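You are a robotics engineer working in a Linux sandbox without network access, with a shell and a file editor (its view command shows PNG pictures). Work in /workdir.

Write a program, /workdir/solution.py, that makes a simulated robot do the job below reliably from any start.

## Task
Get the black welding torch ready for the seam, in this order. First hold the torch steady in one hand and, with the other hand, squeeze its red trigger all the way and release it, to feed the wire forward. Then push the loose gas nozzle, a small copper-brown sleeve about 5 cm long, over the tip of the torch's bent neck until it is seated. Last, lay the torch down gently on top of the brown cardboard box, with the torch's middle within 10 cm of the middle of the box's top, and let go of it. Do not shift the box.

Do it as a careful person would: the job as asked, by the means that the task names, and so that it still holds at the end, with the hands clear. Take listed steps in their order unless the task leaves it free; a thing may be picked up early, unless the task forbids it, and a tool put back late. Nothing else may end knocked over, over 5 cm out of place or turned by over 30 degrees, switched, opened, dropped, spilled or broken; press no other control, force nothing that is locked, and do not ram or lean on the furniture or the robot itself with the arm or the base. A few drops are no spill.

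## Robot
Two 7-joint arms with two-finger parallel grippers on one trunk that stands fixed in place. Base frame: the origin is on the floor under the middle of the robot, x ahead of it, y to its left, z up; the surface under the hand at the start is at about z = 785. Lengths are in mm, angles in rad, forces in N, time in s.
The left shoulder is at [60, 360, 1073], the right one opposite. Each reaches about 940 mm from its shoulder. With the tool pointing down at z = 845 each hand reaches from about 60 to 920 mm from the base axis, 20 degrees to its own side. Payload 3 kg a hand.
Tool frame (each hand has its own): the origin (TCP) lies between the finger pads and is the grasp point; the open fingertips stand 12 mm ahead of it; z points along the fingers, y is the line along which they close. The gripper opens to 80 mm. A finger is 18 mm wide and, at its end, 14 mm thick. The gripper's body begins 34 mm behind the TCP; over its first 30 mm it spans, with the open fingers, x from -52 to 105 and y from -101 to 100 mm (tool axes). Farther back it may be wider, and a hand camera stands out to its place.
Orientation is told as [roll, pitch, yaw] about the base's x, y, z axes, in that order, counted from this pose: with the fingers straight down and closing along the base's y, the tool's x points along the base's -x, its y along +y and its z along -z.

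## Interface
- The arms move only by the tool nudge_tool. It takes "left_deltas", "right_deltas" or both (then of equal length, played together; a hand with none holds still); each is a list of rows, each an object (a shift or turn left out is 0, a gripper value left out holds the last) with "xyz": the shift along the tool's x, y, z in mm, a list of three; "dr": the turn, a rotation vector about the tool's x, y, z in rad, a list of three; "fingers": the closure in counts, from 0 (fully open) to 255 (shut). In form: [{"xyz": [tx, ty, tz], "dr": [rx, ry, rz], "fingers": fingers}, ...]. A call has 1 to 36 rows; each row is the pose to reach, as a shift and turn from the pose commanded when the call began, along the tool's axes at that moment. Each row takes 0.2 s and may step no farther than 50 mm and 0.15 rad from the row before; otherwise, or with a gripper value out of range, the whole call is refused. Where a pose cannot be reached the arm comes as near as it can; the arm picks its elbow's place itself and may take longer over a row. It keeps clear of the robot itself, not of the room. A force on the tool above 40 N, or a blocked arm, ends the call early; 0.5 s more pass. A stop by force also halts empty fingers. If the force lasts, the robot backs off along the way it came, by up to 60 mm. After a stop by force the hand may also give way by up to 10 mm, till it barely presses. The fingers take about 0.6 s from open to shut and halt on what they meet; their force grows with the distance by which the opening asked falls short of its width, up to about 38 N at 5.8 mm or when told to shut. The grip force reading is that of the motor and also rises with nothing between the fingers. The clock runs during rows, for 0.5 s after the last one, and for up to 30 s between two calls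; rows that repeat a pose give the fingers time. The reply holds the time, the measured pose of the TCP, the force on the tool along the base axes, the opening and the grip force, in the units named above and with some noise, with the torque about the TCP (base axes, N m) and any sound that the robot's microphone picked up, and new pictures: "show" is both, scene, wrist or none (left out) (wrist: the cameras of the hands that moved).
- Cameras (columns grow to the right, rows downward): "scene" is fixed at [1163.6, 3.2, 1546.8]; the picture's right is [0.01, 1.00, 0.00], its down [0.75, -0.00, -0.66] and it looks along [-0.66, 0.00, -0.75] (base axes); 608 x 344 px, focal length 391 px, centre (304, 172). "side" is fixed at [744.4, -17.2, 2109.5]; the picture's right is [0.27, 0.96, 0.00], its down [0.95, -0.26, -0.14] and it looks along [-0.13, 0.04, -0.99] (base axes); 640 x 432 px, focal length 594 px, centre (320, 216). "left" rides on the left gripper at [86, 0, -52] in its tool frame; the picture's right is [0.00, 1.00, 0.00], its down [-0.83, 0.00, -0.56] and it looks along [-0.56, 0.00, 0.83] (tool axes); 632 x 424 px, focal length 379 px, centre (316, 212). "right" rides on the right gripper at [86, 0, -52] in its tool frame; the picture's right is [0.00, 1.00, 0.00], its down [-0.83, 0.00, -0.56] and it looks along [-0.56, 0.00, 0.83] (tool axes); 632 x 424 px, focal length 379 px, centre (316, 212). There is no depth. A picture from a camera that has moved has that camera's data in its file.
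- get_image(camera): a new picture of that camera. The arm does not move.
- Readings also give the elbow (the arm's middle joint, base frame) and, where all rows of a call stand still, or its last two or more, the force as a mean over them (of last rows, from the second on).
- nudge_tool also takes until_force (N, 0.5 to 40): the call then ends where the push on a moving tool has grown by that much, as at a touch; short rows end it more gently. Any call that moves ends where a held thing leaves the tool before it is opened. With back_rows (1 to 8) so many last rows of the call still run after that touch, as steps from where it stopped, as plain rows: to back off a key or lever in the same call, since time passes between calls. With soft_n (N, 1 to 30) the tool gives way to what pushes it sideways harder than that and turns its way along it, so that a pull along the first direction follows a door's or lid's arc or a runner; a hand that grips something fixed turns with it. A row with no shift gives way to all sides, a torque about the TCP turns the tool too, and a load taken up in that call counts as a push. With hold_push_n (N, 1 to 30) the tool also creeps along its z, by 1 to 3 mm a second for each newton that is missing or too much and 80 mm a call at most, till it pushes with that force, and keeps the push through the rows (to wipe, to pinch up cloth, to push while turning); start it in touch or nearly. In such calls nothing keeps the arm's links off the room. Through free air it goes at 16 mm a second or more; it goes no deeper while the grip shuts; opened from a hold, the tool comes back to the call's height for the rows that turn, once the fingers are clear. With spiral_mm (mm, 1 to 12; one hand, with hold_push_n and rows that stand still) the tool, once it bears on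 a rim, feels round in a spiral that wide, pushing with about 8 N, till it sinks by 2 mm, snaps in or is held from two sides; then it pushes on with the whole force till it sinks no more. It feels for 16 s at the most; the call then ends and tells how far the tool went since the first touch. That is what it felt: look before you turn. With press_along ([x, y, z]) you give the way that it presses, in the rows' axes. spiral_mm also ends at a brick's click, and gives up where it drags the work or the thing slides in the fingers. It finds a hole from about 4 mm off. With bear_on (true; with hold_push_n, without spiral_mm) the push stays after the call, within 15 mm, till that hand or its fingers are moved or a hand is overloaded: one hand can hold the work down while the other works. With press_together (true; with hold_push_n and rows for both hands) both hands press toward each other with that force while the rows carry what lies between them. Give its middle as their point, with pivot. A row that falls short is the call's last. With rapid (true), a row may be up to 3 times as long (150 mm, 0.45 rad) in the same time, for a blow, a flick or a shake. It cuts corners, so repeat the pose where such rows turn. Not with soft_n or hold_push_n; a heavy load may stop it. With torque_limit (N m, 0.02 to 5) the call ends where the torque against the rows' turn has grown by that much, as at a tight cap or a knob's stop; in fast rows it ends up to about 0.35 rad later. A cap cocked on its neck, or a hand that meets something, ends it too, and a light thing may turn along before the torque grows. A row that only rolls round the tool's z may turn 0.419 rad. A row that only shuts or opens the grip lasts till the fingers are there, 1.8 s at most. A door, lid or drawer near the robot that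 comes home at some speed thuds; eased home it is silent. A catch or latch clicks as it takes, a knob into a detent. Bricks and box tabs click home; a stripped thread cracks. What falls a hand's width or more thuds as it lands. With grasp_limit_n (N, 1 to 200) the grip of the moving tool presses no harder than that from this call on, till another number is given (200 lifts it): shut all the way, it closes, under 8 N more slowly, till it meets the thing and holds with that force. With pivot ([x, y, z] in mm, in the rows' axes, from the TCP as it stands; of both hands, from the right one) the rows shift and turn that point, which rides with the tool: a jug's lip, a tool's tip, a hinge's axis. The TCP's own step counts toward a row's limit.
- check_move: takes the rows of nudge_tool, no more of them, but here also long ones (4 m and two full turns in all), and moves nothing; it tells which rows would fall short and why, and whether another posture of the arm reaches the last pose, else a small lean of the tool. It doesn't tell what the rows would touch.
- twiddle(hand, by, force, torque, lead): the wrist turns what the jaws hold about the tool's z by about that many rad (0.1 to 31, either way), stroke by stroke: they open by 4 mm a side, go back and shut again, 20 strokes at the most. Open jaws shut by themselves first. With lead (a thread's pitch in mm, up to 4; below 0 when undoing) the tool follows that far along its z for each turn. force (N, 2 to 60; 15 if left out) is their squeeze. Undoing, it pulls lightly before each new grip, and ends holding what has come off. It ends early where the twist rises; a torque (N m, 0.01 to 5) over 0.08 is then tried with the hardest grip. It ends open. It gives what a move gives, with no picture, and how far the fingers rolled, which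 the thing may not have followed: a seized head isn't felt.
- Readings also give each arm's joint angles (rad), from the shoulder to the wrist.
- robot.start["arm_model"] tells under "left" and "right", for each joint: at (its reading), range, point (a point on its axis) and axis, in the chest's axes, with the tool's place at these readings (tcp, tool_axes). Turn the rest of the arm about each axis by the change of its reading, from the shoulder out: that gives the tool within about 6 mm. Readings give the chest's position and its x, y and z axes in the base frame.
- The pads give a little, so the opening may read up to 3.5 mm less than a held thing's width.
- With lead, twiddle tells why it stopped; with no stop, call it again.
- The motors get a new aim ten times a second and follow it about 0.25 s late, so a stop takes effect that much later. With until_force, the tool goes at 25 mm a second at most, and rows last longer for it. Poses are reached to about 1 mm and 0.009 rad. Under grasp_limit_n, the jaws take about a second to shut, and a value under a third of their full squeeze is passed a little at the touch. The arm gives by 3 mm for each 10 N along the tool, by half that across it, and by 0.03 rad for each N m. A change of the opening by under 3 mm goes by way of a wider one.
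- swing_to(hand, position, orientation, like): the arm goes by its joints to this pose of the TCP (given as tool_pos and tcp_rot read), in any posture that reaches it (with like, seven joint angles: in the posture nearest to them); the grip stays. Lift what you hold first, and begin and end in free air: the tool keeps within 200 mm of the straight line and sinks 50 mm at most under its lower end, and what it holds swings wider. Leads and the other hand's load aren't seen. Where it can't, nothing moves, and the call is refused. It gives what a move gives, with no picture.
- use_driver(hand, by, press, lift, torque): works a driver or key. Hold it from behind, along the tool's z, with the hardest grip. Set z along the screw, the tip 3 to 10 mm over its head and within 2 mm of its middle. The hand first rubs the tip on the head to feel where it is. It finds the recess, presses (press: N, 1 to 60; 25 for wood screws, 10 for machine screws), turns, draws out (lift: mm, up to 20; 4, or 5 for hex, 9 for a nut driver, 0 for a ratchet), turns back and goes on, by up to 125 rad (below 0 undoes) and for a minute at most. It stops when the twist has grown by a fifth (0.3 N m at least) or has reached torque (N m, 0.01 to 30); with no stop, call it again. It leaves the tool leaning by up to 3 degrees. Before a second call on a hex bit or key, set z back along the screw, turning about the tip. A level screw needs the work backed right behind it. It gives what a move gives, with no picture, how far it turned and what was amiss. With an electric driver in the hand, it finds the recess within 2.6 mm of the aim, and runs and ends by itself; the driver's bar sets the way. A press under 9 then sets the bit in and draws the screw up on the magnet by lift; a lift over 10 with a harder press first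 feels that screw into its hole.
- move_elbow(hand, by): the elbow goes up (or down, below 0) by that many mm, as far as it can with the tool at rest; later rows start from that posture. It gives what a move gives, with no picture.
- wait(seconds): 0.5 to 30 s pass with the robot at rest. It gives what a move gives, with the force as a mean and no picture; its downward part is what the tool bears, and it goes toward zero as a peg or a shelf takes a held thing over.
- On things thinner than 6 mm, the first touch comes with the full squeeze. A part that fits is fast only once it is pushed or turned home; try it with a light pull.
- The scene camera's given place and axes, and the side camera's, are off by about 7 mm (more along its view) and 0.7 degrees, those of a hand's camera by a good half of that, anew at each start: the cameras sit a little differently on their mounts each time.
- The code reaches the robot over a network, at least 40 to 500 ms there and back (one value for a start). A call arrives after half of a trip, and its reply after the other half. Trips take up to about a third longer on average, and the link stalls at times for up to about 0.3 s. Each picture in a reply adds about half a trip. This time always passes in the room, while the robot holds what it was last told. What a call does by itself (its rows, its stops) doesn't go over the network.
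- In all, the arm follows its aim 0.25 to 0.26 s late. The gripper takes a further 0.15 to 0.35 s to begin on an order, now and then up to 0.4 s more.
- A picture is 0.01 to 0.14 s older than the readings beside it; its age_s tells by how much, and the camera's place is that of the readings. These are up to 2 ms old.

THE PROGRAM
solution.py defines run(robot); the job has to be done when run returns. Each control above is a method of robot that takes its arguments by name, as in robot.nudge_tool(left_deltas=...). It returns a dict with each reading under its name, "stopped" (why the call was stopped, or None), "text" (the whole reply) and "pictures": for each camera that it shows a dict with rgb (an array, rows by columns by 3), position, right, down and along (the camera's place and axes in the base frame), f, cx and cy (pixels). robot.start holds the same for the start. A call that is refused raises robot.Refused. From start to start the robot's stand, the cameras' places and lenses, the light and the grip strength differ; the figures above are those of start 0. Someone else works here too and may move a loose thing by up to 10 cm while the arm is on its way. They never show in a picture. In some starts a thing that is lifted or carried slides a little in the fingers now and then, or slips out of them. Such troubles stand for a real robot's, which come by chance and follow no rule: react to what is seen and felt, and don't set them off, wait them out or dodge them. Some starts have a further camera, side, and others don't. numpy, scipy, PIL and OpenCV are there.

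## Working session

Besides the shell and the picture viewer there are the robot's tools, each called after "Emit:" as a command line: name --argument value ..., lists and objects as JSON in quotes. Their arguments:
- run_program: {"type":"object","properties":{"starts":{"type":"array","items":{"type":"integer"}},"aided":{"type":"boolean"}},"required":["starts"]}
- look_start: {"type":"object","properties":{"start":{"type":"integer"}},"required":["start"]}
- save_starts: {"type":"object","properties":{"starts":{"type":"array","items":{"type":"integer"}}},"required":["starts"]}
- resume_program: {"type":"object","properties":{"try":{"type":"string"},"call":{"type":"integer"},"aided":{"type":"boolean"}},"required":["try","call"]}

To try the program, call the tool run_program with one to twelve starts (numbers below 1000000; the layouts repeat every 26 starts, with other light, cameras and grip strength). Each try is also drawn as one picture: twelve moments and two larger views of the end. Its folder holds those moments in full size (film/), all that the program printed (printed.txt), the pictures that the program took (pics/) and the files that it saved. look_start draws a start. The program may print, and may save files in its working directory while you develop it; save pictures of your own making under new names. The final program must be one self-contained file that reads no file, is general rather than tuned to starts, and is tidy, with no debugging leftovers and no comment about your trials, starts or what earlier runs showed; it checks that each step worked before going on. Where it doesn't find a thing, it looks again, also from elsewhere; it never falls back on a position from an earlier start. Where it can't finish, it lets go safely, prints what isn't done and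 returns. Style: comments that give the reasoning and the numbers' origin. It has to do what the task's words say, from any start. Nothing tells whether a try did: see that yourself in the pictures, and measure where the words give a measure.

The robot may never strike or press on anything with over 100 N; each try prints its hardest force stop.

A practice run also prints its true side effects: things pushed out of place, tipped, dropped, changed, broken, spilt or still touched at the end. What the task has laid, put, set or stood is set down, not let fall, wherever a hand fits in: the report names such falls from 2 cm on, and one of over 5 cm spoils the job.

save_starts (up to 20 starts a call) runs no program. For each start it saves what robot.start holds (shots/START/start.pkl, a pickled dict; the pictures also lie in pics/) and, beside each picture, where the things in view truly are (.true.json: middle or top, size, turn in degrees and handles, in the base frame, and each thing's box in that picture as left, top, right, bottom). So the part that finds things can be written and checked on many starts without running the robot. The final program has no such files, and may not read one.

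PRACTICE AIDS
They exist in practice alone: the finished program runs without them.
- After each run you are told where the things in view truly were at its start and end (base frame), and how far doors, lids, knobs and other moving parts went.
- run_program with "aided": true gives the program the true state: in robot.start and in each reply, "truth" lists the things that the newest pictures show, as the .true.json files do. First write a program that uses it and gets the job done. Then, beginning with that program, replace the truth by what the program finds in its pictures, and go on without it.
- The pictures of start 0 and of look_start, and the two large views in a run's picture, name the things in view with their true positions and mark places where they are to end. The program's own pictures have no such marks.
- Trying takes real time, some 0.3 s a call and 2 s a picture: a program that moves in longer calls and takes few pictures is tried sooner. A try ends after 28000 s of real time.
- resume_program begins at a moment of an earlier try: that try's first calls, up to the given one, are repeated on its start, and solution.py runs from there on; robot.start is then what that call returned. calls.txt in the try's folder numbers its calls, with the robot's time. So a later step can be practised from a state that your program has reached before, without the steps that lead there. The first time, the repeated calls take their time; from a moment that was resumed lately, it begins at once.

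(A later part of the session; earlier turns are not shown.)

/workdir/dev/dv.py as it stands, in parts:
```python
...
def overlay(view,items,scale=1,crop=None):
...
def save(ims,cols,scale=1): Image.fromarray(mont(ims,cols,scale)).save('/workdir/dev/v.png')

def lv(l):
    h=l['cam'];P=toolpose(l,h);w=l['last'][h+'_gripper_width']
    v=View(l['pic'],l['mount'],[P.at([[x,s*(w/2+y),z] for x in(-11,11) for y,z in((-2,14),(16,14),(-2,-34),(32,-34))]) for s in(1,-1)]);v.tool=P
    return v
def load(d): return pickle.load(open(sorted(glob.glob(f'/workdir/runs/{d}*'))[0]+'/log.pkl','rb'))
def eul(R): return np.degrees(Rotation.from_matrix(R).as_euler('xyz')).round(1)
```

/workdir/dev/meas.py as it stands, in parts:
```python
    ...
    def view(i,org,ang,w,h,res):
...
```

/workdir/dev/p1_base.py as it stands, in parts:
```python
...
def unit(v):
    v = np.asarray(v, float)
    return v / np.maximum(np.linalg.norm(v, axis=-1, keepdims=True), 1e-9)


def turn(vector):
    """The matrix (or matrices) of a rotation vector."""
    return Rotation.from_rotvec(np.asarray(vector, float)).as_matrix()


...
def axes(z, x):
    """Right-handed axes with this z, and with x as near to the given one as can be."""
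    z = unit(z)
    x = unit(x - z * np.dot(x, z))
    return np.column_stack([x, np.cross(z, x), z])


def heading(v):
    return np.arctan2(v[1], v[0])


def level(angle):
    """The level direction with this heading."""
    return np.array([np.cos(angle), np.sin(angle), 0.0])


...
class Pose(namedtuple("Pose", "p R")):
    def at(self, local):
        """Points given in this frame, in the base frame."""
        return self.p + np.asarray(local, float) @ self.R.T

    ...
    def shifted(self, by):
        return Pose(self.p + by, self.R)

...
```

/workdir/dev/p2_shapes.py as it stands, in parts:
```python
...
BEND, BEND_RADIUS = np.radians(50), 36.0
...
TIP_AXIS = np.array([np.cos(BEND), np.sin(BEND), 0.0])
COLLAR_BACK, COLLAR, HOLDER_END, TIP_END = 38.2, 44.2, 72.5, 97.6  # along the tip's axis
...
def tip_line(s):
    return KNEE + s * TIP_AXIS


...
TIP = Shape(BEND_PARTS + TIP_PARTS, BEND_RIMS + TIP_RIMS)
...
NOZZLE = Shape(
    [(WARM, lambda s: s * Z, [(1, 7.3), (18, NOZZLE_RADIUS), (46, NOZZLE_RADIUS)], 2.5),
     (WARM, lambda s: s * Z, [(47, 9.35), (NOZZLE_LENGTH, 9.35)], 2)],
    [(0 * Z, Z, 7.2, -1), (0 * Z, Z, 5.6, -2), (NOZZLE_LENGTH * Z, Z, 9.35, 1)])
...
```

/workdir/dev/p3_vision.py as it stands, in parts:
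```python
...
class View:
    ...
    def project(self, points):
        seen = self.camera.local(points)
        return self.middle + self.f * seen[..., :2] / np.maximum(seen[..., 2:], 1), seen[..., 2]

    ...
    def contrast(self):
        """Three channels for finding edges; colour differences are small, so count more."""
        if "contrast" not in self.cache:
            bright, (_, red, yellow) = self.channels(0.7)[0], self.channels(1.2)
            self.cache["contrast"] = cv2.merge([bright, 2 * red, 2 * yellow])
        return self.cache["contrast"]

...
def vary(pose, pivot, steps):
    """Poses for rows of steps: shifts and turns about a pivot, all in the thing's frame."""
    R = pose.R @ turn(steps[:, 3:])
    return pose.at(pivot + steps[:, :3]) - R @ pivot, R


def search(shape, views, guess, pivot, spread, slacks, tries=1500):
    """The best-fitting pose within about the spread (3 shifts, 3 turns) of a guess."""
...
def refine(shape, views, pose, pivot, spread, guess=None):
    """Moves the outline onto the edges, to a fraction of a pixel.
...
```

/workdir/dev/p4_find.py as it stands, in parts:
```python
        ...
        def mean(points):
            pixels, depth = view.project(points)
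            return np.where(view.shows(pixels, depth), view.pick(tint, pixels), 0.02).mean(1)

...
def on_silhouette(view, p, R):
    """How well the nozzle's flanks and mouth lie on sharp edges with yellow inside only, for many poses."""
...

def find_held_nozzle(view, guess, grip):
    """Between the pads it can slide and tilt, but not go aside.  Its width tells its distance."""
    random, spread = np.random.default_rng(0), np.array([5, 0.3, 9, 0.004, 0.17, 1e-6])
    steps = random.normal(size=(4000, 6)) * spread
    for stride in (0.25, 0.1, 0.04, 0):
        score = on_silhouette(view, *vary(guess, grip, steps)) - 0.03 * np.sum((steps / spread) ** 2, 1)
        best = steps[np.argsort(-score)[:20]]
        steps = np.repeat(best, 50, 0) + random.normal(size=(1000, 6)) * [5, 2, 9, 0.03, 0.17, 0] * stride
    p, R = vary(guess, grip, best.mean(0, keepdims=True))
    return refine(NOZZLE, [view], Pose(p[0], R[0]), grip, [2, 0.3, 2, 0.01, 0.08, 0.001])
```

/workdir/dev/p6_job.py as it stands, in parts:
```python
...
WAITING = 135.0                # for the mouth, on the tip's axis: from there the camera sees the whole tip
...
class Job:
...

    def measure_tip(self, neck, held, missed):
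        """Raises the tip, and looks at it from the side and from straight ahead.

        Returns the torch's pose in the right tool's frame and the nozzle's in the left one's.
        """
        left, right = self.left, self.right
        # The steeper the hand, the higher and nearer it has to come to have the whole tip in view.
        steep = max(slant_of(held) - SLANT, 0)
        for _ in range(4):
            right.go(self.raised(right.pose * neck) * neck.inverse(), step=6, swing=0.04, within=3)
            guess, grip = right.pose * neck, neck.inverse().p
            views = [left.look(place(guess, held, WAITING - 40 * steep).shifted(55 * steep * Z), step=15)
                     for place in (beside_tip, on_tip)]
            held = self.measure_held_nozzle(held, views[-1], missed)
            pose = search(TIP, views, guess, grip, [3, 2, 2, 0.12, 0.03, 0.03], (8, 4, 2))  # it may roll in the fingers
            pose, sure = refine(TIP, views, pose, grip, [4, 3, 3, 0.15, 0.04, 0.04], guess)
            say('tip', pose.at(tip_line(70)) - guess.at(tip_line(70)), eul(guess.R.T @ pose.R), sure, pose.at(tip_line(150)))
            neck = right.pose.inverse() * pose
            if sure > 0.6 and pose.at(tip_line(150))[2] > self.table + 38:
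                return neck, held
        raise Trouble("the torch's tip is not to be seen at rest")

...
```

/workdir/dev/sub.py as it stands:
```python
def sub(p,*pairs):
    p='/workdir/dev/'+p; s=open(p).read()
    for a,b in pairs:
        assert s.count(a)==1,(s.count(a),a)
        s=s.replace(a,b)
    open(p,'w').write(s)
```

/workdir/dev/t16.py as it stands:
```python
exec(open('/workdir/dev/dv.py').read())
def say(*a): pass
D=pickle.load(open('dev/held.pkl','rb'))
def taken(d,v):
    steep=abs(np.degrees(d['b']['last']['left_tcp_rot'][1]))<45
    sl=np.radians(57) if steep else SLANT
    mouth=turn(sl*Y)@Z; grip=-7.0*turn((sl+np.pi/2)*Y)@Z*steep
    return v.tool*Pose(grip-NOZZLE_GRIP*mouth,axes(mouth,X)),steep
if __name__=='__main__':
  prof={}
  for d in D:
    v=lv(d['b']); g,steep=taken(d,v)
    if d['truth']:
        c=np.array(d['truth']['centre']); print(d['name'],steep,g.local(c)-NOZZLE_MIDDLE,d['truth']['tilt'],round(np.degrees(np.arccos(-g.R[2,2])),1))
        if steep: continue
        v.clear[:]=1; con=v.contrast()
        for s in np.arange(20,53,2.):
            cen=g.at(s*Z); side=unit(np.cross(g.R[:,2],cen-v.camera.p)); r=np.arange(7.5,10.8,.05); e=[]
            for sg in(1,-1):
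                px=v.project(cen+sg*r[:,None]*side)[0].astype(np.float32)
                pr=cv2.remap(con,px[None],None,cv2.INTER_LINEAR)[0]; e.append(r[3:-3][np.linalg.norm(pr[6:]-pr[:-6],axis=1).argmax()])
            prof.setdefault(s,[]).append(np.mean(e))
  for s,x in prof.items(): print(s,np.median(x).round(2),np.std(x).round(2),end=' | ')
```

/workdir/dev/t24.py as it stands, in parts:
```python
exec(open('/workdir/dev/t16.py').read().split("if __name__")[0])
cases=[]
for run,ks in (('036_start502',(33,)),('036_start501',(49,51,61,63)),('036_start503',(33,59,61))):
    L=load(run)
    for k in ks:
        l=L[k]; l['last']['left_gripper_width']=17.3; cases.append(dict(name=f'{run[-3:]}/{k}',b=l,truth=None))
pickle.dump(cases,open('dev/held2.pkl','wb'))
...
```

View /workdir/dev/v.png

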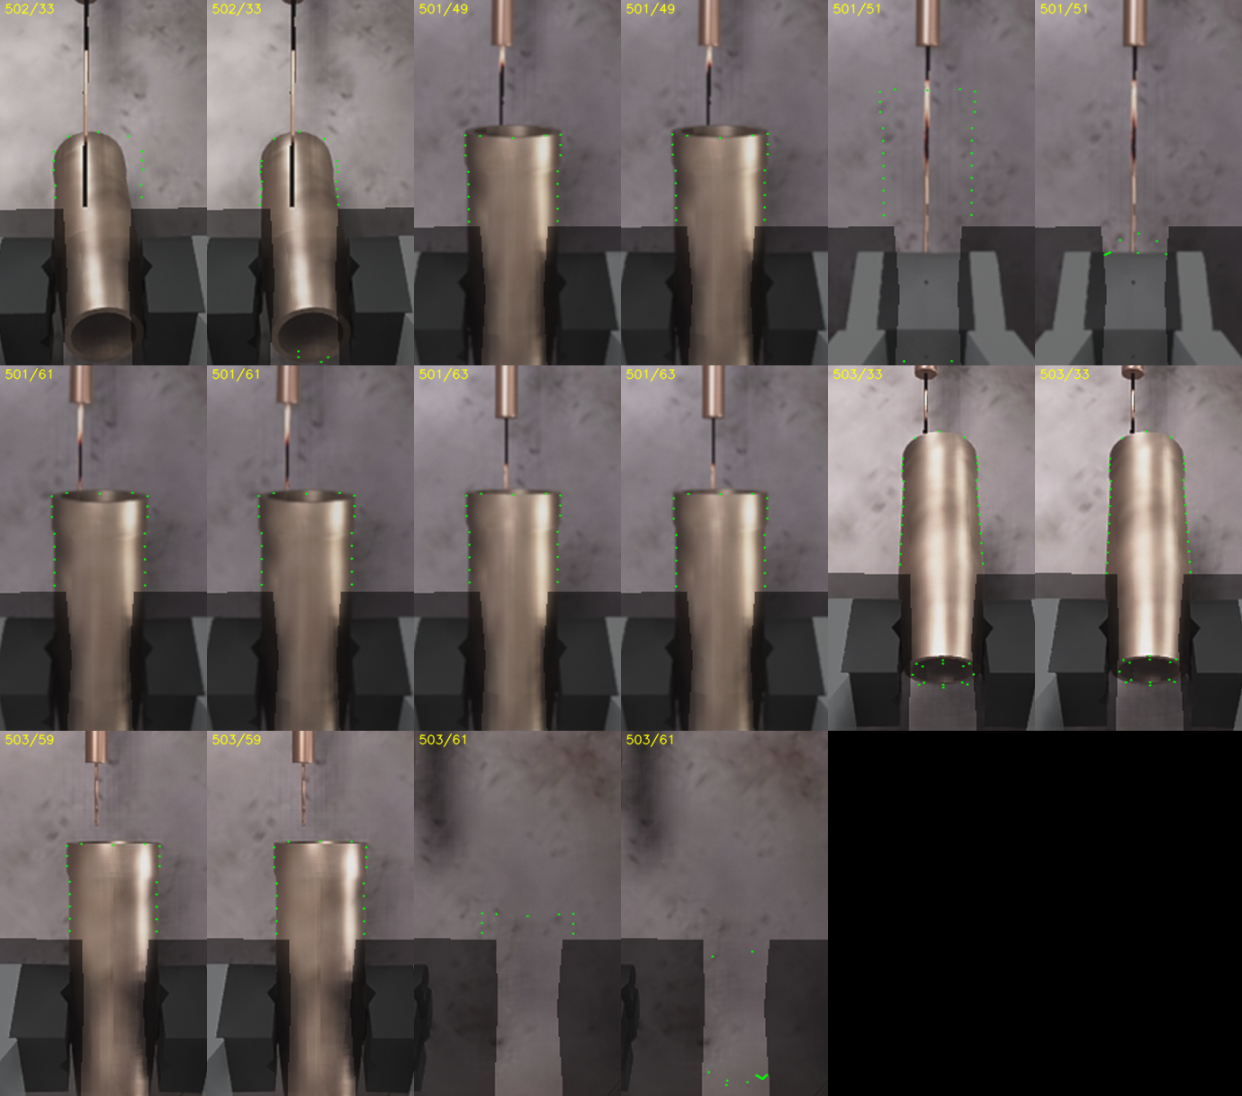

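```bash
cd /workdir; python3 - <<'E'
import sys; sys.path.insert(0,'dev')
from sub import sub
s=open('dev/p4_find.py').read()
a=s.index('def find_held_nozzle')
s=s[:a]+'''def find_held_nozzle(view, guess, grip):
    """Between the pads it can slide and tilt, but not go aside.  Its width tells its distance.

    None if it isn't there: the right pose scores 2.3 to 3, one with a flank amiss about 1.5.
    """
    random = np.random.default_rng(0)
    for tilt in (0.17, 0.45):
        spread = np.array([5, 0.3, 9, 0.004, tilt, 1e-6])
        steps = random.normal(size=(8000, 6)) * spread
        for stride in (0.25, 0.1, 0.04, 0):
            score = on_silhouette(view, *vary(guess, grip, steps)) - 0.03 * np.sum((steps / spread) ** 2, 1)
            best = steps[np.argsort(-score)[:20]]
            steps = np.repeat(best, 50, 0) + random.normal(size=(1000, 6)) * [5, 2, 9, 0.03, 0.17, 0] * stride
        say('silhouette', tilt, float(score.max()))
        if score.max() > 2.1:
            p, R = vary(guess, grip, best.mean(0, keepdims=True))
            return refine(NOZZLE, [view], Pose(p[0], R[0]), grip, [2, 0.3, 2, 0.01, 0.08, 0.001])[0]
    return None


def wire_shows(view, torch):
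    """Whether a thin line goes on from the tip, past the 10 mm of wire that always stand out."""
    line = torch.at([tip_line(TIP_END + s) for s in np.arange(13, 22, 0.5)])
    aside = unit(np.cross(torch.R @ TIP_AXIS, line[0] - view.camera.p))
    pixels, _ = view.project(line[:, None] + np.arange(-4, 4.1, 0.25)[:, None] * aside)
    strip = cv2.remap(view.contrast(), np.float32(pixels), None, cv2.INTER_LINEAR)
    middle = strip[:, 6:-6]  # against what lies 1.5 mm to either side; the wire is 1 mm thick
    ridge = np.minimum(*(np.linalg.norm(middle - side, axis=2) for side in (strip[:, :-12], strip[:, 12:])))
    say('wire', float(np.median(ridge, 0).max()))
    return np.median(ridge, 0).max() > 0.1
'''
open('dev/p4_find.py','w').write(s)
E
cat > dev/t25.py <<'E'
exec(open('/workdir/dev/t16.py').read().split("if __name__")[0])
import os
N=[]
def say(*a): N.append(a)
pairs=[]
for d in sorted(glob.glob('runs/02[6-9]*')+glob.glob('runs/03[1-5]*')):
    if not os.path.exists(d+'/log.pkl'): continue
    L=pickle.load(open(d+'/log.pkl','rb')); ks=[i for i,l in enumerate(L) if 'measure_tip' in l['tag']]
    pairs+=[(f'{d[5:]}/{k}',L[k],L[k+1]) for k in ks[::2] if k+1 in ks]
for run,ks in (('036_start502',(33,)),('036_start501',(49,51,61,63)),('036_start503',(33,59))):
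    L=load(run)
    for k in ks:
        for l in L[k-1:k+1]: l['last']['left_gripper_width']=17.3
        pairs.append((f'{run}/{k}',L[k-1],L[k]))
out=[];ims=[];keep=[]
for name,a,b in pairs:
    views=[lv(a),lv(b)]; g,steep=taken(dict(b=b),views[1]); st=np.radians(27)*steep
    axis=-g.R[:,2]; mouth=g.at(53*Z)-55*st*Z
    R=axes(Z,level(heading(axis)-BEND)); R=turn(0.1*np.cross(R[:,0],Z))@R
    guess=Pose(mouth-R@tip_line(WAITING-40*st),R); piv=tip_line(80)
    pose=search(TIP,views,guess,piv,[5,5,6,.1,.06,.06],(8,4,2)); pose,sure=refine(TIP,views,pose,piv,[4,3,3,.15,.04,.04])
    r=[]
    for off in (0,7,-7):
        wire_shows(views[0],pose.shifted(off*np.cross(Z,axis))); r.append(N[-1][1])
    out.append((r[0],max(r[1:]),name,sure))
    if r[0]<0.2 or sure<.6:
        px=views[0].project(pose.at(tip_line(110)))[0]
        im=cv2.getRectSubPix(overlay(views[0],[(TIP,pose)]),(150,200),tuple(px)); cv2.putText(im,f'{name[:3]}{name[9:]} {r[0]:.2f}',(2,14),0,.4,(255,255,0),1,cv2.LINE_AA); ims.append(im)
out.sort(); print(len(out)); print([(round(a,2),n[:3]+n[9:],round(s,2)) for a,_,n,s in out[:25]]); print('neg',np.sort([b for _,b,_,_ in out])[::-1][:12],np.median([b for _,b,_,_ in out]), 'pos median',out[len(out)//2][0])
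save(ims[:32],8)
E
time python3 dev/t25.py
```

```text
95
[(0.02, '0262/46', 0.69), (0.02, '03510/61', 0.73), (0.02, '0262/80', 0.31), (0.02, '0262/76', 0.49), (0.02, '0262/92', 0.68), (0.02, '0262/44', 0.53), (0.03, '0262/94', 0.51), (0.03, '03510/43', 0.96), (0.03, '0289/83', 0.76), (0.03, '0262/60', 0.55), (0.03, '0289/81', 0.7), (0.03, '0262/48', 0.28), (0.03, '0265/50', 0.42), (0.03, '0262/62', 0.5), (0.03, '03510/59', 0.61), (0.03, '0262/96', 0.35), (0.03, '0262/78', 0.3), (0.03, '0266/32', 0.51), (0.03, '0262/64', 0.4), (0.06, '036503/59', 0.76), (0.06, '02813/49', 0.71), (0.1, '0261/41', 0.48), (0.15, '02813/51', 0.8), (0.2, '0279/65', 0.81), (0.22, '0352/46', 0.71)]
neg [0.527 0.257 0.095 0.074 0.064 0.064 0.063 0.059 0.058 0.052 0.052 0.052] 0.03388649970293045 pos median 0.32244229316711426
real	1m5.459s
user	1m1.586s
sys	0m2.867s
```

View /workdir/dev/v.png

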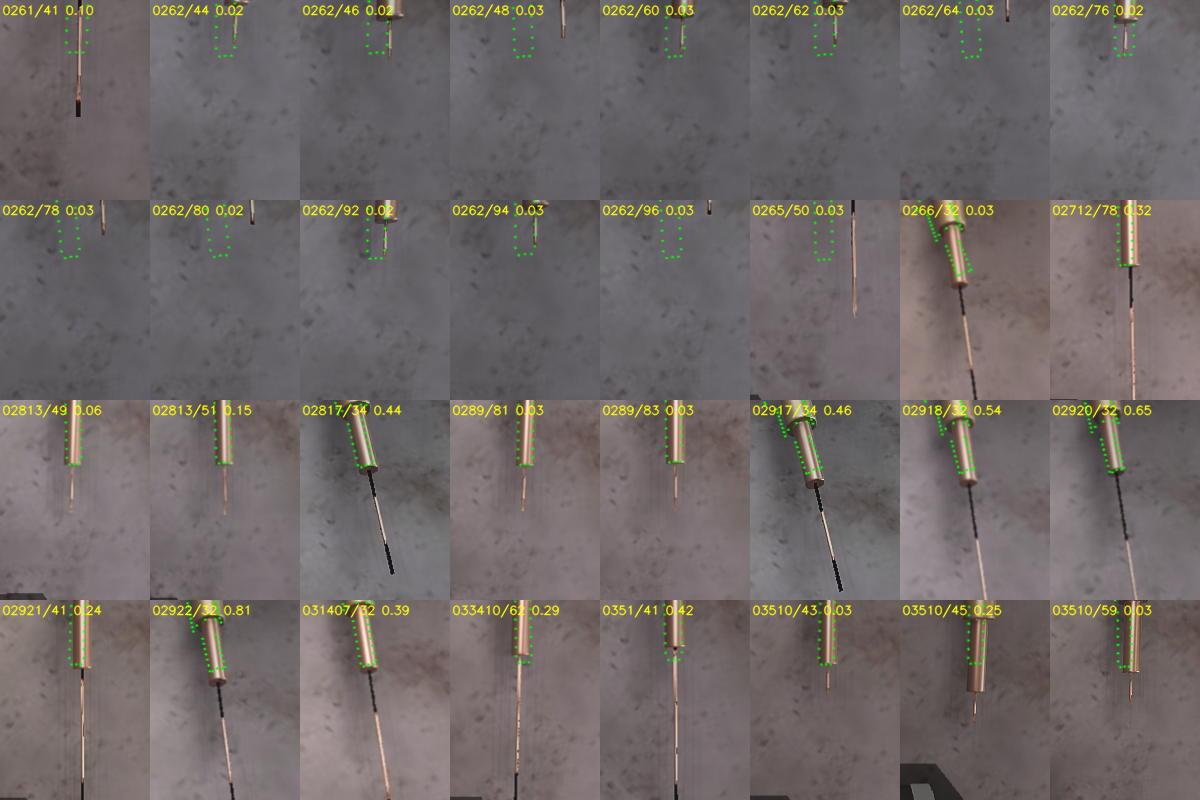

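```bash
cd /workdir && ls dev && wc -l dev/p*_*.py && cat dev/p6_job.py
```

```text
cal.py
col.py
dv.py
e1.py
e10.py
e11.py
e12.py
e13.py
e2.py
e3.py
e4.py
e5.py
e6.py
e7.py
e8.py
e9.py
ed.py
ex.py
faults.py
final.py
final_v1.py
final_v2.py
held.pkl
held2.pkl
hook.py
jt.py
kin.py
lib0.py
m_left.png
m_right.png
m_scene.png
meas.py
mk.sh
mkf.py
mklog.py
mont.py
mounts.pkl
old_p6_022.txt
old_p6_025.txt
old_p6_rolled.txt
p1_base.py
p2_shapes.py
p3_vision.py
p4_find.py
p5_hand.py
p6_job.py
show.py
sm.sh
sub.py
t.py
t10.py
t11.py
t12.py
t13.py
t14.py
t15.py
t16.py
t17.py
t18.py
t19.py
t2.py
t20.py
t21.py
t22.py
t23.py
t24.py
t25.py
t3.py
t4.py
t5.py
t6.py
t7.py
t8.py
t9.py
tr.sh
v.png
   86 dev/p1_base.py
  122 dev/p2_shapes.py
  300 dev/p3_vision.py
  215 dev/p4_find.py
  176 dev/p5_hand.py
  711 dev/p6_job.py
 1610 total
# ------------------------------------------------------------------------------- the job

TABLE = 785.0  # the task's figure; the survey measures it
# Where each hand surveys the bench, and from where: distance, yaw, pitch, roll, and the
# shift of the aim.  The wide spread of yaws and tilts is what pins down a camera's seat.
SURVEY_MIDDLE = {"left": np.array([600.0, 190.0, TABLE]), "right": np.array([560.0, -110.0, TABLE])}
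SURVEY_VIEWS = [(400, 0.0, 0.55, 0.0, 0, 0), (288, -1.29, -0.2, 0.2, 60, -80), (286, 1.3, -0.2, -0.19, 31, 80)]
SURVEY_LAST = {"left": (398, -0.64, 0.7, 0.45, -60, -78), "right": (420, -0.15, -0.1, 0.0, 160, 0)}
# Aims for a search of the bench: x from the table's edge, y toward the hand's own side.
SWEEP = [(120, 200), (120, 0), (280, 200), (120, 400), (280, 400), (280, 0), (120, -180)]
OPEN_STRIP = 300.0  # so far from its edge the bench is free; farther in, workpieces stand about

TORCH_MIDDLE = np.array([4.0, 33.0, 0.0])  # of the box round the torch, in its frame
BALANCE = -66.0                # the torch balances here on its x, with the cable hanging from it
# For the trigger both hands come from above.  Leaning apart by 15 degrees each, they
# clear each other from 83 mm on, and their cameras still clear the neck and the cable.
APART = np.radians(15)
HOLD_AT = -108.0
SQUEEZED = (39.0, 46.8)        # handle and trigger are 48.5 mm wide, and 46 or less with the trigger at its stop
TIP_HEADING = np.radians(130)  # for the nozzle; more would bring the tip to the table's edge, less strain the cable
WAITING = 135.0                # for the mouth, on the tip's axis: from there the camera sees the whole tip
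SEATED = COLLAR + 5            # a mouth seen nearer than this is against the collar
NO_LOAD = 4.0                  # a push that meets less than this, a few times the noise, has missed
NOZZLE_GRIP = 18.0             # from the narrow end, where the taper ends
SLANT = np.radians(30)         # of the fingers to the nozzle's axis; keeps the hand off the table when that is level
# On the carton the torch gets the heading to which the stiff cable would turn it anyway.
# The point of its frame that comes over the top's middle leaves the torch's middle 50 mm
# from there and its balance 45 mm inside the edge, with the cable short of the bracket.
CARTON_HEADING, OVER_MIDDLE = np.radians(80), np.array([-14.0, -14.0, 0.0])


class Lost(Trouble):
    """A search of the whole bench did not show a thing."""


def over(direction, camera):
    """Tool axes for a grasp from above across a rod, with the camera toward one end."""
    return axes(direction * direction[2] - Z, camera * direction)


def opening_at(at):
    """For the handle 6 mm to spare on each side, for the thinner neck 8."""
    return 48 if at < 0 else 30


def face(torch):
    """Which side of a lying torch is up: +1 if its neck bends to the left, else -1."""
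    return np.sign(torch.R[2, 2])


def lying_torch(point, at, angle, up):
    """The level torch with this heading that has a point of its own frame at a place."""
    R = axes(up * Z, level(angle))
    return Pose(at - R @ point, R)


def flat(torch, point):
    """The torch made level about a point of its own frame."""
    return lying_torch(point, torch.at(point), heading(torch.R[:, 0]), face(torch))


def standing(nozzle):
    return abs(nozzle.R[2, 2]) > 0.9


def slant_of(held):
    """The angle between the fingers and the nozzle that they hold."""
    return np.arctan2(held.R[0, 2], held.R[2, 2])


def before_fingertips(slant):
    """The nozzle's pose in the tool's frame with its narrow end against the fingertips' upper edges."""
    return Pose(np.array([9.0, 0.0, 12.0]), axes(turn(slant * Y) @ Z, X))


def on_tip(torch, held, s):
    """The left tool's pose that has the nozzle on the tip's axis, with its mouth at s."""
    return nozzle_on(torch, s) * held.inverse()


def beside_tip(torch, held, s):
    """Like on_tip, but 50 mm off the axis, on the side away from the table's edge."""
    pose = on_tip(torch, held, s)
    return pose.shifted(50 * np.sign(pose.R[0, 1]) * pose.R[:, 1] + 5 * Z)


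class Job:
    def __init__(self, robot):
        readings = dict(robot.start)
        self.left = Hand(robot, readings, "left", 1, np.radians(-200))
        self.right = Hand(robot, readings, "right", -1, np.radians(-115))
        self.table = self.edge = None
        self.torch = self.nozzle = self.carton = None  # their poses, where last seen
        self.mouth = np.inf   # how far out on the tip's axis the nozzle's mouth was last seen
        self.blocked = False  # whether something was in the way of the usual grasp on the nozzle
        self.surveys = 0
        self.wire_fed = self.nozzle_offered = self.pushed_home = self.seated = self.laid_down = False

    def next_step(self):
        """Looks how things stand, which also checks the step before.  None when all is done."""
        if self.table is None:
            return self.survey
        self.seek_carton()
        self.seek_torch()
        if self.nozzle_offered and not self.seated:
            self.right.park()
            self.see_mouth(self.two_views(self.left, self.torch.at(tip_line(75)), 240), self.torch)
            self.seated = self.pushed_home and self.mouth < SEATED  # pictures can't tell the last 2 mm
        if self.seated:  # a torch that slipped and fell onto the carton is laid down anew
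            return None if self.laid_down and self.on_carton() else self.lay_on_carton
        if not self.workable(self.torch, 1):
            return self.lay_out
        return self.fit_nozzle if self.wire_fed else self.feed_wire

    def not_done(self):
        steps = [("feeding the wire", self.wire_fed), ("seating the nozzle", self.seated),
                 ("laying the torch on the box", False)]
        return ", ".join(name for name, done in steps if not done)

    # ---- looking

    def survey(self):
        """Calibrates both hand cameras, and finds the table's height and its near edge."""
        self.park()
        found, elsewhere = [], 30 * self.surveys * level(2.0 * self.surveys)
        self.surveys += 1
        for hand in (self.left, self.right):
            middle, side = SURVEY_MIDDLE[hand.name] + elsewhere, hand.side
            views = [hand.look(aim_camera(middle + [dx, dy * side, 0], far, tool_axes(yaw * side, pitch, roll * side)))
                     for far, yaw, pitch, roll, dx, dy in SURVEY_VIEWS + [SURVEY_LAST[hand.name]]]
            hand.mount, table, spots = calibrate(views, middle, TABLE)
            say('mount', hand.mount * [1, 1, 1, 1000, 1000, 1000], table, len(spots))
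            if len(spots) < 150:
                raise Trouble(f"the {hand.name} camera finds too little on the table to go by")
            found.append((table, np.sort(spots[:, 0])[2]))
            if hand is self.left:
                self.nozzle, _ = find_standing_nozzle(views, table)
                hand.park()
        self.table, self.edge = found[0][0], min(edge for _, edge in found)
        self.carton, _ = find_carton(views, self.table)
        self.torch, _ = find_torch(views, self.table, LEVEL)
        say('survey', self.table, self.edge, self.nozzle and self.nozzle.p, self.carton.p, self.torch and self.torch.p)

    def two_views(self, hand, aim, distance):
        """From the shoulder's side, and the more slanted the farther off the aim is."""
        away = aim - hand.shoulder
        slant = np.clip((np.linalg.norm(away[:2]) - 650) / 600, 0, 0.45)
        views = []
        for aside, pitch in ((-0.5, 0.3), (0.5, 0.0)):
            pose = aim_camera(aim, distance, tool_axes(heading(away) / 2 + aside * hand.side, pitch - slant))
            pose = pose.shifted(max(self.table + 150 - pose.p[2], 0) * Z)  # over the carton, with the torch on it
            stopped = hand.move(pose, fingers=OPEN)  # any pose near it will do
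            if stopped:
                raise Trouble(stopped)
            views.append(hand.look())
        return views

    def seek(self, hand, what, find, least, last, middle, distance):
        """Looks where a thing was last seen, then all over the bench.

        A fit must score at least `least`, which lies between what the thing gets and what
        its best look-alike on the bench does.  A thing at the rim of a picture is easily
        misjudged, so it counts as found only where the camera was aimed at its middle.
        """
        aims = [np.array([self.edge + x, y * hand.side, self.table]) for x, y in SWEEP]
        doubtful = []
        if last:
            aims = [last.at(middle)] + sorted(aims, key=lambda aim: np.linalg.norm(aim - last.p))
        for aim in aims:
            for _ in range(3):
                aim[0] = np.clip(aim[0], self.edge, self.edge + 380)  # the bench ends at a frame
                pose, sure = find(self.two_views(hand, aim, distance))
                say('seek', what, pose and pose.p, pose and eul(pose.R), sure)
                if sure < 0.85 * least:
                    break
                if np.linalg.norm(pose.at(middle)[:2] - aim[:2]) < 50:
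                    if sure >= least:
                        return pose
                    doubtful.append((pose, sure))
                    break
                aim = pose.at(middle)
        if not doubtful:
            raise Lost(f"the {what} is not to be seen")
        return max(doubtful, key=lambda fit: fit[1])[0]  # the close look before the grasp will tell

    def seek_carton(self):
        self.carton = self.seek(self.right, "carton", lambda views: find_carton(views, self.table), 0.55,
                                self.carton, -CARTON_HEIGHT * Z, 420)

    def seek_torch(self):
        def find(views):
            fits = [find_torch(views, self.table, LEVEL)]
            if self.seated:
                fits.append(find_torch(views, self.carton.p[2], OVERHANGING))
            return max(fits, key=lambda fit: fit[1])

        self.torch = self.seek(self.right, "torch", find, 0.48, self.torch, np.array([15.0, 15.0, -15.0]), 330)

    def seek_nozzle(self):
        def find(views):
            upright = find_standing_nozzle(views, self.table)
            return upright if upright[1] > 0.8 else max(
                upright, find_lying_nozzle(views, self.table, self.torch), key=lambda fit: fit[1])

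        self.nozzle = self.seek(self.left, "nozzle", find, 0.75, self.nozzle, NOZZLE_MIDDLE, 250)

    def see_mouth(self, views, torch):
        """Notes whether the nozzle is on the tip, and how far."""
        nozzle = find_nozzle_on_tip(views, torch)
        self.mouth = mouth_at(torch, nozzle) if nozzle else np.inf
        self.nozzle = nozzle or self.nozzle

    def measure_held_torch(self, held):
        """The torch can turn in the fingers, mostly about the line along which they close.

        Returns its pose in the right tool's frame, and the left camera's views.
        """
        guess, grip = self.right.pose * held, held.inverse().p
        aim = guess.at([60, 20, 0])
        yaw = heading(aim - [400, 500, 0])  # from the left arm's side of the bench
        views = [self.left.look(aim_camera(aim, 320, tool_axes(yaw + aside, -0.4))) for aside in (0.35, -0.35)]
        pose = search(TORCH, views, guess, grip, [8, 1.5, 3, 0.06, 0.2, 0.03], (8, 4, 2))
        pose, _ = refine(TORCH, views, pose, grip, [8, 2, 3, 0.06, 0.15, 0.03])
        sure = rate(TORCH, views, pose)
        say('held', (guess.inverse() * pose).at(grip) - grip, eul(guess.R.T @ pose.R), sure)
        if sure < 0.42:
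            raise Trouble("the torch is not to be seen in the hand")
        return self.right.pose.inverse() * pose, views

    # ---- keeping clear

    def room(self, points, *things):
        """The least distance of points from the carton and from things given as (shape, pose)."""
        beyond = abs(self.carton.local(points) + CARTON_HEIGHT / 2 * Z) - [CARTON_HALF, CARTON_HALF, CARTON_HEIGHT / 2]
        gaps = [np.linalg.norm(np.maximum(beyond, 0), axis=1) + np.minimum(beyond.max(1), 0)]
        gaps += [cdist(points, pose.at(shape.centre)) - shape.radius for shape, pose in things if pose]
        return min(gap.min() for gap in gaps)

    def ground(self, torch):
        """The level on which the torch lies."""
        return self.carton.p[2] if torch.p[2] > self.carton.p[2] else self.table

    def park(self):
        for hand in sorted((self.left, self.right), key=lambda hand: -hand.pose.p[2]):
            hand.park()

    # ---- taking and putting down

    def feel_down(self, hand, goal, **options):
        """Goes down with a light touch, since the program knows only the torch, the nozzle and the carton."""
        if hand.move(goal, until_force=7, **options) and hand.gap(goal) > 4:
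            if hand is self.left:  # the two ways to take the nozzle are then tried by turns
                self.blocked = not self.blocked
            raise Trouble(f"the {hand.name} hand met something on its way down")

    def take(self, hand, grasp, opening, widths, what):
        """From just over a grasp: down, and shut on a thing of known width."""
        above = grasp.shifted(-22 * grasp.R[:, 2])
        self.feel_down(hand, above, step=15, fingers=closure(opening))
        if hand.gap(above) > 2:
            hand.go(above, within=2, until_force=7)
        self.feel_down(hand, grasp, step=5)
        if not widths[0] < hand.grip(SHUT) < widths[1]:
            raise Trouble(f"the {hand.name} hand shut to {hand.width} mm, which is not the {what}")
        hand.taken_at = hand.pose

    def release(self, hand):
        """Opens by 16 mm, draws the fingers back along themselves, and rises."""
        hand.grip(closure(hand.width + 16))
        hand.taken_at = None
        hand.move(hand.pose.shifted(-30 * hand.pose.R[:, 2]), step=10)
        hand.move(hand.pose.shifted(100 * Z), step=30)

    def touch_down(self, hand, goal):
        """Lowers what a hand holds till it rests, which should be at the goal."""
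        if not hand.move(goal.shifted(12 * Z), step=10, until_force=8):
            hand.move(hand.pose.shifted((goal.p[2] - 8 - hand.pose.p[2]) * Z), step=2, until_force=5)
        say('touch', hand.pose.p - goal.p)

    def let_go(self):
        """Puts back whatever the hands hold, and takes them out of the way."""
< truncated lines 366-530 >
...], max(at[2], self.table + 16.5)), tool_axes(heading(-mouth), np.radians(33)))]

    def take_nozzle(self, grasp, opening, widths):
        left, was = self.left, self.nozzle
        left.go(grasp.shifted(140 * Z), fingers=closure(max(opening, 60)))
        self.feel_down(left, grasp.shifted(-60 * grasp.R[:, 2]), step=20)
        view = left.look()
        if self.mouth == np.inf:
            view.hide(TORCH, self.torch)
        spread = [3, 3, 0.3, 0.003, 0.003, 0.003] if standing(was) else [0.3, 3, 3, 0.05, 0.005, 0.001]
        pose, sure = refine(NOZZLE, [view], was, NOZZLE_MIDDLE, spread)
        say('nozzle check', pose.p - was.p, sure, left.reading('joint angles'))
        if sure < 0.55:  # someone may have moved it meanwhile
            raise Trouble("the nozzle is no longer where it was")
        self.nozzle = pose
        self.take(left, grasp.shifted(pose.at(NOZZLE_GRIP * Z) - was.at(NOZZLE_GRIP * Z)), opening, widths, "nozzle")

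    def free_nozzle(self):
        """Takes a nozzle that is too near other things any way it can, and puts it in the open."""
        left, nozzle, options = self.left, self.nozzle, []
        middle, torch = nozzle.at(NOZZLE_MIDDLE), (TORCH, self.torch)
        for yaw in heading(nozzle.R[:, 2]) + np.radians(np.arange(0, 360, 15)):
            for pitch, roll in np.radians([(0, 0), (20, 0), (33, 0), (-20, 0), (0, 15), (0, -15), (20, 15), (20, -15)]):
                R = tool_axes(yaw, pitch, roll)
                slant = abs(R[:, 1] @ nozzle.R[:, 2])
                if 0.55 < slant < 0.96:
                    continue
                opening = 66 if slant > 0.9 else 26 + 24 * slant  # end to end, or across
                fingers = finger_points(opening)
                grasp = Pose(middle, R)
                grasp = grasp.shifted(max(self.table + 2.5 - grasp.at(fingers)[:, 2].min(), 0) * Z)
                outline = grasp.at(np.vstack([HAND_BODY, fingers]))
                room = self.room(outline, torch)
                awkward = abs(pitch) + 4 * abs(roll) + 3 * slant + abs(wrap(yaw)) / 4  # weighed against mm of room
                awkward += max(outline[:, 0].max() - self.edge - OPEN_STRIP, 0) / 10
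                options.append((min(room, 8) - awkward, room, grasp, opening))
        _, room, grasp, opening = max(options, key=lambda option: option[0])
        say('free nozzle', grasp.p, eul(grasp.R @ DOWN), room, opening)
        if room < 0:
            raise Trouble("there is no room for the hand at the nozzle")
        self.take_nozzle(grasp, opening, (48, 56) if opening > 60 else (13, 21))
        spots = [np.array([self.edge + x, middle[1] + y, middle[2]]) for x in (140, 170) for y in range(-100, 301, 20)]
        spot = max(spots, key=lambda at: min(self.room(at[None], torch), 130) - np.linalg.norm(at - middle) / 10)
        place = left.pose.shifted(spot - middle)
        self.carry(place)
        self.touch_down(left, place)
        self.nozzle, self.blocked = nozzle.shifted(spot - middle), False
        self.release(left)

    def fetch_nozzle(self):
        """Picks up the nozzle and brings it level before the tip.  Returns its pose in the tool's frame."""
        left, hanging = self.left, self.mouth < np.inf
        outline = np.vstack([HAND_BODY, finger_points(36)])  # 9 mm to spare on each side of the nozzle
        for _ in range(2):
            if not hanging:
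                self.seek_nozzle()
            grasps = self.nozzle_grasps()
            rooms = [self.room(grasp.at(outline), (TORCH, self.torch)) for grasp in grasps]
            say('nozzle rooms', np.round(rooms))
            if hanging or max(rooms) > 2 and not self.blocked:
                break
            self.free_nozzle()
        else:
            raise Trouble("there is no room for the hand at the nozzle")
        self.take_nozzle(grasps[np.argmax(np.minimum(rooms, 15))], 36, (14.5, 20))
        # The fingers centre the nozzle and lay its axis along their pads.
        held = left.pose.inverse() * self.nozzle
        mouth = unit(held.R[:, 2] * [1, 0, 1])
        held = Pose(held.at(NOZZLE_GRIP * Z) * [1, 0, 1] - NOZZLE_GRIP * mouth, axes(mouth, X))
        if hanging:
            left.go(left.pose.shifted((WAITING - self.mouth) * self.torch.R @ TIP_AXIS), step=5)
            left.taken_at, self.mouth = left.pose, np.inf
        self.approach_tip(held)
        return held

    def approach_tip(self, held):
        """Tilts the hand first and turns it last; the direct way would flip the wrist into a joint's end."""
        left, goal = self.left, beside_tip(self.raised(self.torch), held, WAITING)
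        yaw, lean = yaw_and_lean(goal.R)
        if left.pose.p[0] > self.edge + OPEN_STRIP - 60:  # the wide hand turns in the open
            self.carry(left.pose.shifted((self.edge + OPEN_STRIP - 110 - left.pose.p[0]) * X))
        if standing(left.pose * held):
            self.carry(Pose(left.pose.p, tool_axes(left.yaw)))
        self.carry(Pose(goal.p, turn((yaw - 1.05) * Z) @ turn(lean) @ DOWN))
        self.carry(goal)
        say('waiting', left.reading('joint angles'))

    def raised(self, torch):
        """The torch tilted about its handle's rear till the left hand clears the table with the nozzle."""
        rear, ahead = torch.at([-125 * X, tip_line(150)])
        along = level(heading(torch.R[:, 0]))
        return torch.turned((self.table + 48 - ahead[2]) / np.dot(ahead - rear, along) * np.cross(along, Z), rear)

    def measure_held_nozzle(self, held, view, missed):
        """One picture gives the mouth's height to some 4 mm, the grasp to 2 unless it has slid since."""
        left, grip, mouth = self.left, NOZZLE_GRIP * Z, NOZZLE_LENGTH * Z
        guess = left.pose * held
        pose, sure = find_held_nozzle(view, guess, grip)
        say('wide fit', guess.local(pose.at(mouth)) - mouth, eul(guess.R.T @ pose.R), sure)
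        if not missed and np.all(abs(guess.local(pose.at(mouth)) - mouth) < [5, 3, 3.5]):
            pose, _ = refine(NOZZLE, [view], pose, grip, [1, 0.3, 4, 0.01, 0.02, 0.001], guess)
        say('held nozzle', guess.local(pose.at(53 * Z)) - 53 * Z, eul(guess.R.T @ pose.R), sure, left.width)
        if sure < 0.5 or left.width < 13:
            raise Trouble("the nozzle is not to be seen in the fingers")
        return left.pose.inverse() * pose

    def measure_tip(self, neck, held, missed):
        """Raises the tip, and looks at it from the side and from straight ahead.

        Returns the torch's pose in the right tool's frame and the nozzle's in the left one's.
        """
        left, right = self.left, self.right
        # The steeper the hand, the higher and nearer it has to come to have the whole tip in view.
        steep = max(slant_of(held) - SLANT, 0)
        for _ in range(4):
            right.go(self.raised(right.pose * neck) * neck.inverse(), step=6, swing=0.04, within=3)
            guess, grip = right.pose * neck, neck.inverse().p
            views = [left.look(place(guess, held, WAITING - 40 * steep).shifted(55 * steep * Z), step=15)
                     for place in (beside_tip, on_tip)]
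            held = self.measure_held_nozzle(held, views[-1], missed)
            pose = search(TIP, views, guess, grip, [3, 2, 2, 0.12, 0.03, 0.03], (8, 4, 2))  # it may roll in the fingers
            pose, sure = refine(TIP, views, pose, grip, [4, 3, 3, 0.15, 0.04, 0.04], guess)
            say('tip', pose.at(tip_line(70)) - guess.at(tip_line(70)), eul(guess.R.T @ pose.R), sure, pose.at(tip_line(150)))
            neck = right.pose.inverse() * pose
            if sure > 0.6 and pose.at(tip_line(150))[2] > self.table + 38:
                return neck, held
        raise Trouble("the torch's tip is not to be seen at rest")

    def push(self, torch, held, depths):
        """Pushes the nozzle toward the collar, then eases off.  Returns whether it snapped home, and if it missed.

        It rubs with 18 N and has to pass a bead at 24 N, so over 32 N it is at its stop.  The
        two arms and grips give by 0.8 mm or more for each newton, so the hand aims beyond
        the collar: by each of the depths in turn.
        """
        left, out = self.left, torch.R @ TIP_AXIS
        left.heard, reached = "", COLLAR - mouth_at(torch, left.pose * held)
        for depth in depths:
            stopped = left.move(left.pose.shifted((reached - depth) * out), step=2.5, until_force=27)
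            reached, load = depth, left.force() @ out
            say('push', depth, load, mouth_at(torch, left.pose * held), left.heard)
            self.pushed_home = "snap" in left.heard or load > 32
            if self.right.width < 10:
                raise Trouble("the torch slipped out of the fingers")
            if self.pushed_home or load < NO_LOAD:
                break
        left.move(left.pose.shifted(0.8 * load * out), step=4)
        snapped = "snap" in left.heard
        return snapped, load < NO_LOAD and not (snapped or stopped)  # after a stop the hand has given way by itself

    def slide_on(self, neck, held):
        """Over the tip and the holder's shoulder, with a light touch, and then home."""
        left, right = self.left, self.right
        for attempt in range(3):
            neck, held = self.measure_tip(neck, held, attempt > 0)
            torch = right.pose * neck
            if on_tip(torch, held, COLLAR).at(HAND_BODY)[:, 2].min() < self.table + 3:
                raise Trouble("the nozzle has tilted too far in the fingers")
            left.go(on_tip(torch, held, TIP_END + 8), step=5, within=1)
            place, left.taken_at, self.nozzle_offered = left.taken_at, None, True
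            stopped = left.move(on_tip(torch, held, HOLDER_END - 8), step=2.5, until_force=10)
            say('entered', mouth_at(torch, left.pose * held), stopped)
            if left.width < 10:
                raise Trouble("the nozzle slipped out of the fingers")
            if not stopped or mouth_at(torch, left.pose * held) < HOLDER_END - 6:
                snapped, missed = self.push(torch, held, [24])  # in one go, or the nozzle creeps in the fingers
                if not missed:
                    left.grip(closure(30))
                    return neck, snapped
            left.go(on_tip(torch, held, WAITING), step=5)
            left.taken_at = place
        raise Trouble("the nozzle does not go over the tip")

    def press_home(self, neck, slant):
        """Where the grip is too weak to take the nozzle past the bead, the fingertips press on its end."""
        left, torch, held = self.left, self.right.pose * neck, before_fingertips(slant)
        behind = on_tip(torch, held, HOLDER_END + 12)
        aside = behind.shifted(20 * Z - 35 * np.sign(behind.R[0, 1]) * behind.R[:, 1])  # tells the nozzle's height
        self.see_mouth([left.look(pose, step=10, fingers=closure(40)) for pose in (behind, aside)], torch)
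        left.go(behind, step=10)
        if self.mouth > HOLDER_END - 2:
            raise Trouble("the nozzle does not hold on the tip")
        torch = torch.shifted(self.nozzle.p - nozzle_on(torch, self.mouth).p)
        say('press at', self.nozzle.at(NOZZLE_MIDDLE), [t['centre'] for t in left.readings.get('truth', []) if t['name'] == 'gas nozzle'])
        left.go(on_tip(torch, held, self.mouth + 8), step=8, within=1.5, fingers=closure(7))  # the wire passes between
        # In short steps: a push that lasts after the snap can wrench the torch out of a weak grip.
        if not self.push(torch, held, range(9, 43, 3))[0]:
            raise Trouble("the nozzle did not snap home")

    def fit_nozzle(self):
        left, right = self.left, self.right
        right.park()
        stuck = self.mouth < HOLDER_END - 2  # then it holds by itself, and only needs pressing home
        held = before_fingertips(SLANT) if stuck else self.fetch_nozzle()
        if stuck:
            left.go(Pose(left.pose.p, tool_axes(TIP_HEADING - 1.05, 1.0)))
            self.approach_tip(held)
        slant = slant_of(held)
        neck = self.take_torch(85 if slant < 0.8 else 70)  # a steeper left hand needs more room
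        if stuck:
            right.go(self.raised(right.pose * neck) * neck.inverse(), step=6, swing=0.04, within=3)
            snapped = False
        else:
            neck, snapped = self.slide_on(neck, held)
        if not snapped:
            self.press_home(neck, slant)
        self.release(left)
        left.park()
        self.touch_down(right, right.taken_at)
        self.release(right)

    # ---- third step: onto the carton

    def on_carton(self):
        """The task allows the torch's middle 100 mm from the top's; 20 are kept in hand."""
        middle = self.carton.local(self.torch.at(TORCH_MIDDLE))
        say('middle on the carton', middle)
        return np.linalg.norm(middle[:2]) < 80 and abs(middle[2] - TORCH_AXIS_HEIGHT) < 15

    def lay_on_carton(self):
        def place():
            return lying_torch(OVER_MIDDLE, self.carton.p + TORCH_AXIS_HEIGHT * Z, CARTON_HEADING, face(self.torch))

        self.laid_down = False
        self.left.park()
        # Upright, the tool gets 805 mm from the shoulder at that height.  Leaning it brings
        # the wrist, 200 mm behind the fingers, nearer; 55 mm are kept in hand for levelling.
        far = np.linalg.norm((place().at(BALANCE * X) - self.right.shoulder)[:2])
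        held = self.take_torch(aside=-max(far - 750, 0) / 200)
        for _ in range(3):
            goal = place()
            held, views = self.carry_torch(held, goal)
            carton, sure = find_carton(views, self.table)  # someone may have moved it meanwhile
            say('carton again', carton.p - self.carton.p, sure)
            if sure < 0.5 or np.linalg.norm(carton.p - self.carton.p) < 20:
                self.set_torch_down(held, goal)
                self.laid_down = True
                self.right.park()
                return
            self.carton = carton
            self.left.park()
        raise Trouble("the carton does not stay in its place")


def run(robot):
    job = Job(robot)
    patience = 14  # a slip or a missed grasp is worth many tries, a search of the whole bench only two
    try:
        while patience > 0:
            try:
                step = job.next_step()
                say('STEP', step and step.__name__)
                if step is None:
                    job.park()
                    print("The wire is fed, the nozzle is seated and the torch lies on the box.")
                    return
                patience -= 0.25
                step()
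            except (Trouble, robot.Refused) as trouble:
                print(f"Trying again: {trouble}"[:140])
                say('TROUBLE', trouble)
                patience -= 6 if isinstance(trouble, Lost) else 0.75
                job.let_go()
    except (Trouble, robot.Refused) as trouble:
        print(f"Cannot go on: {trouble}")
    print("Not done:", job.not_done())
```

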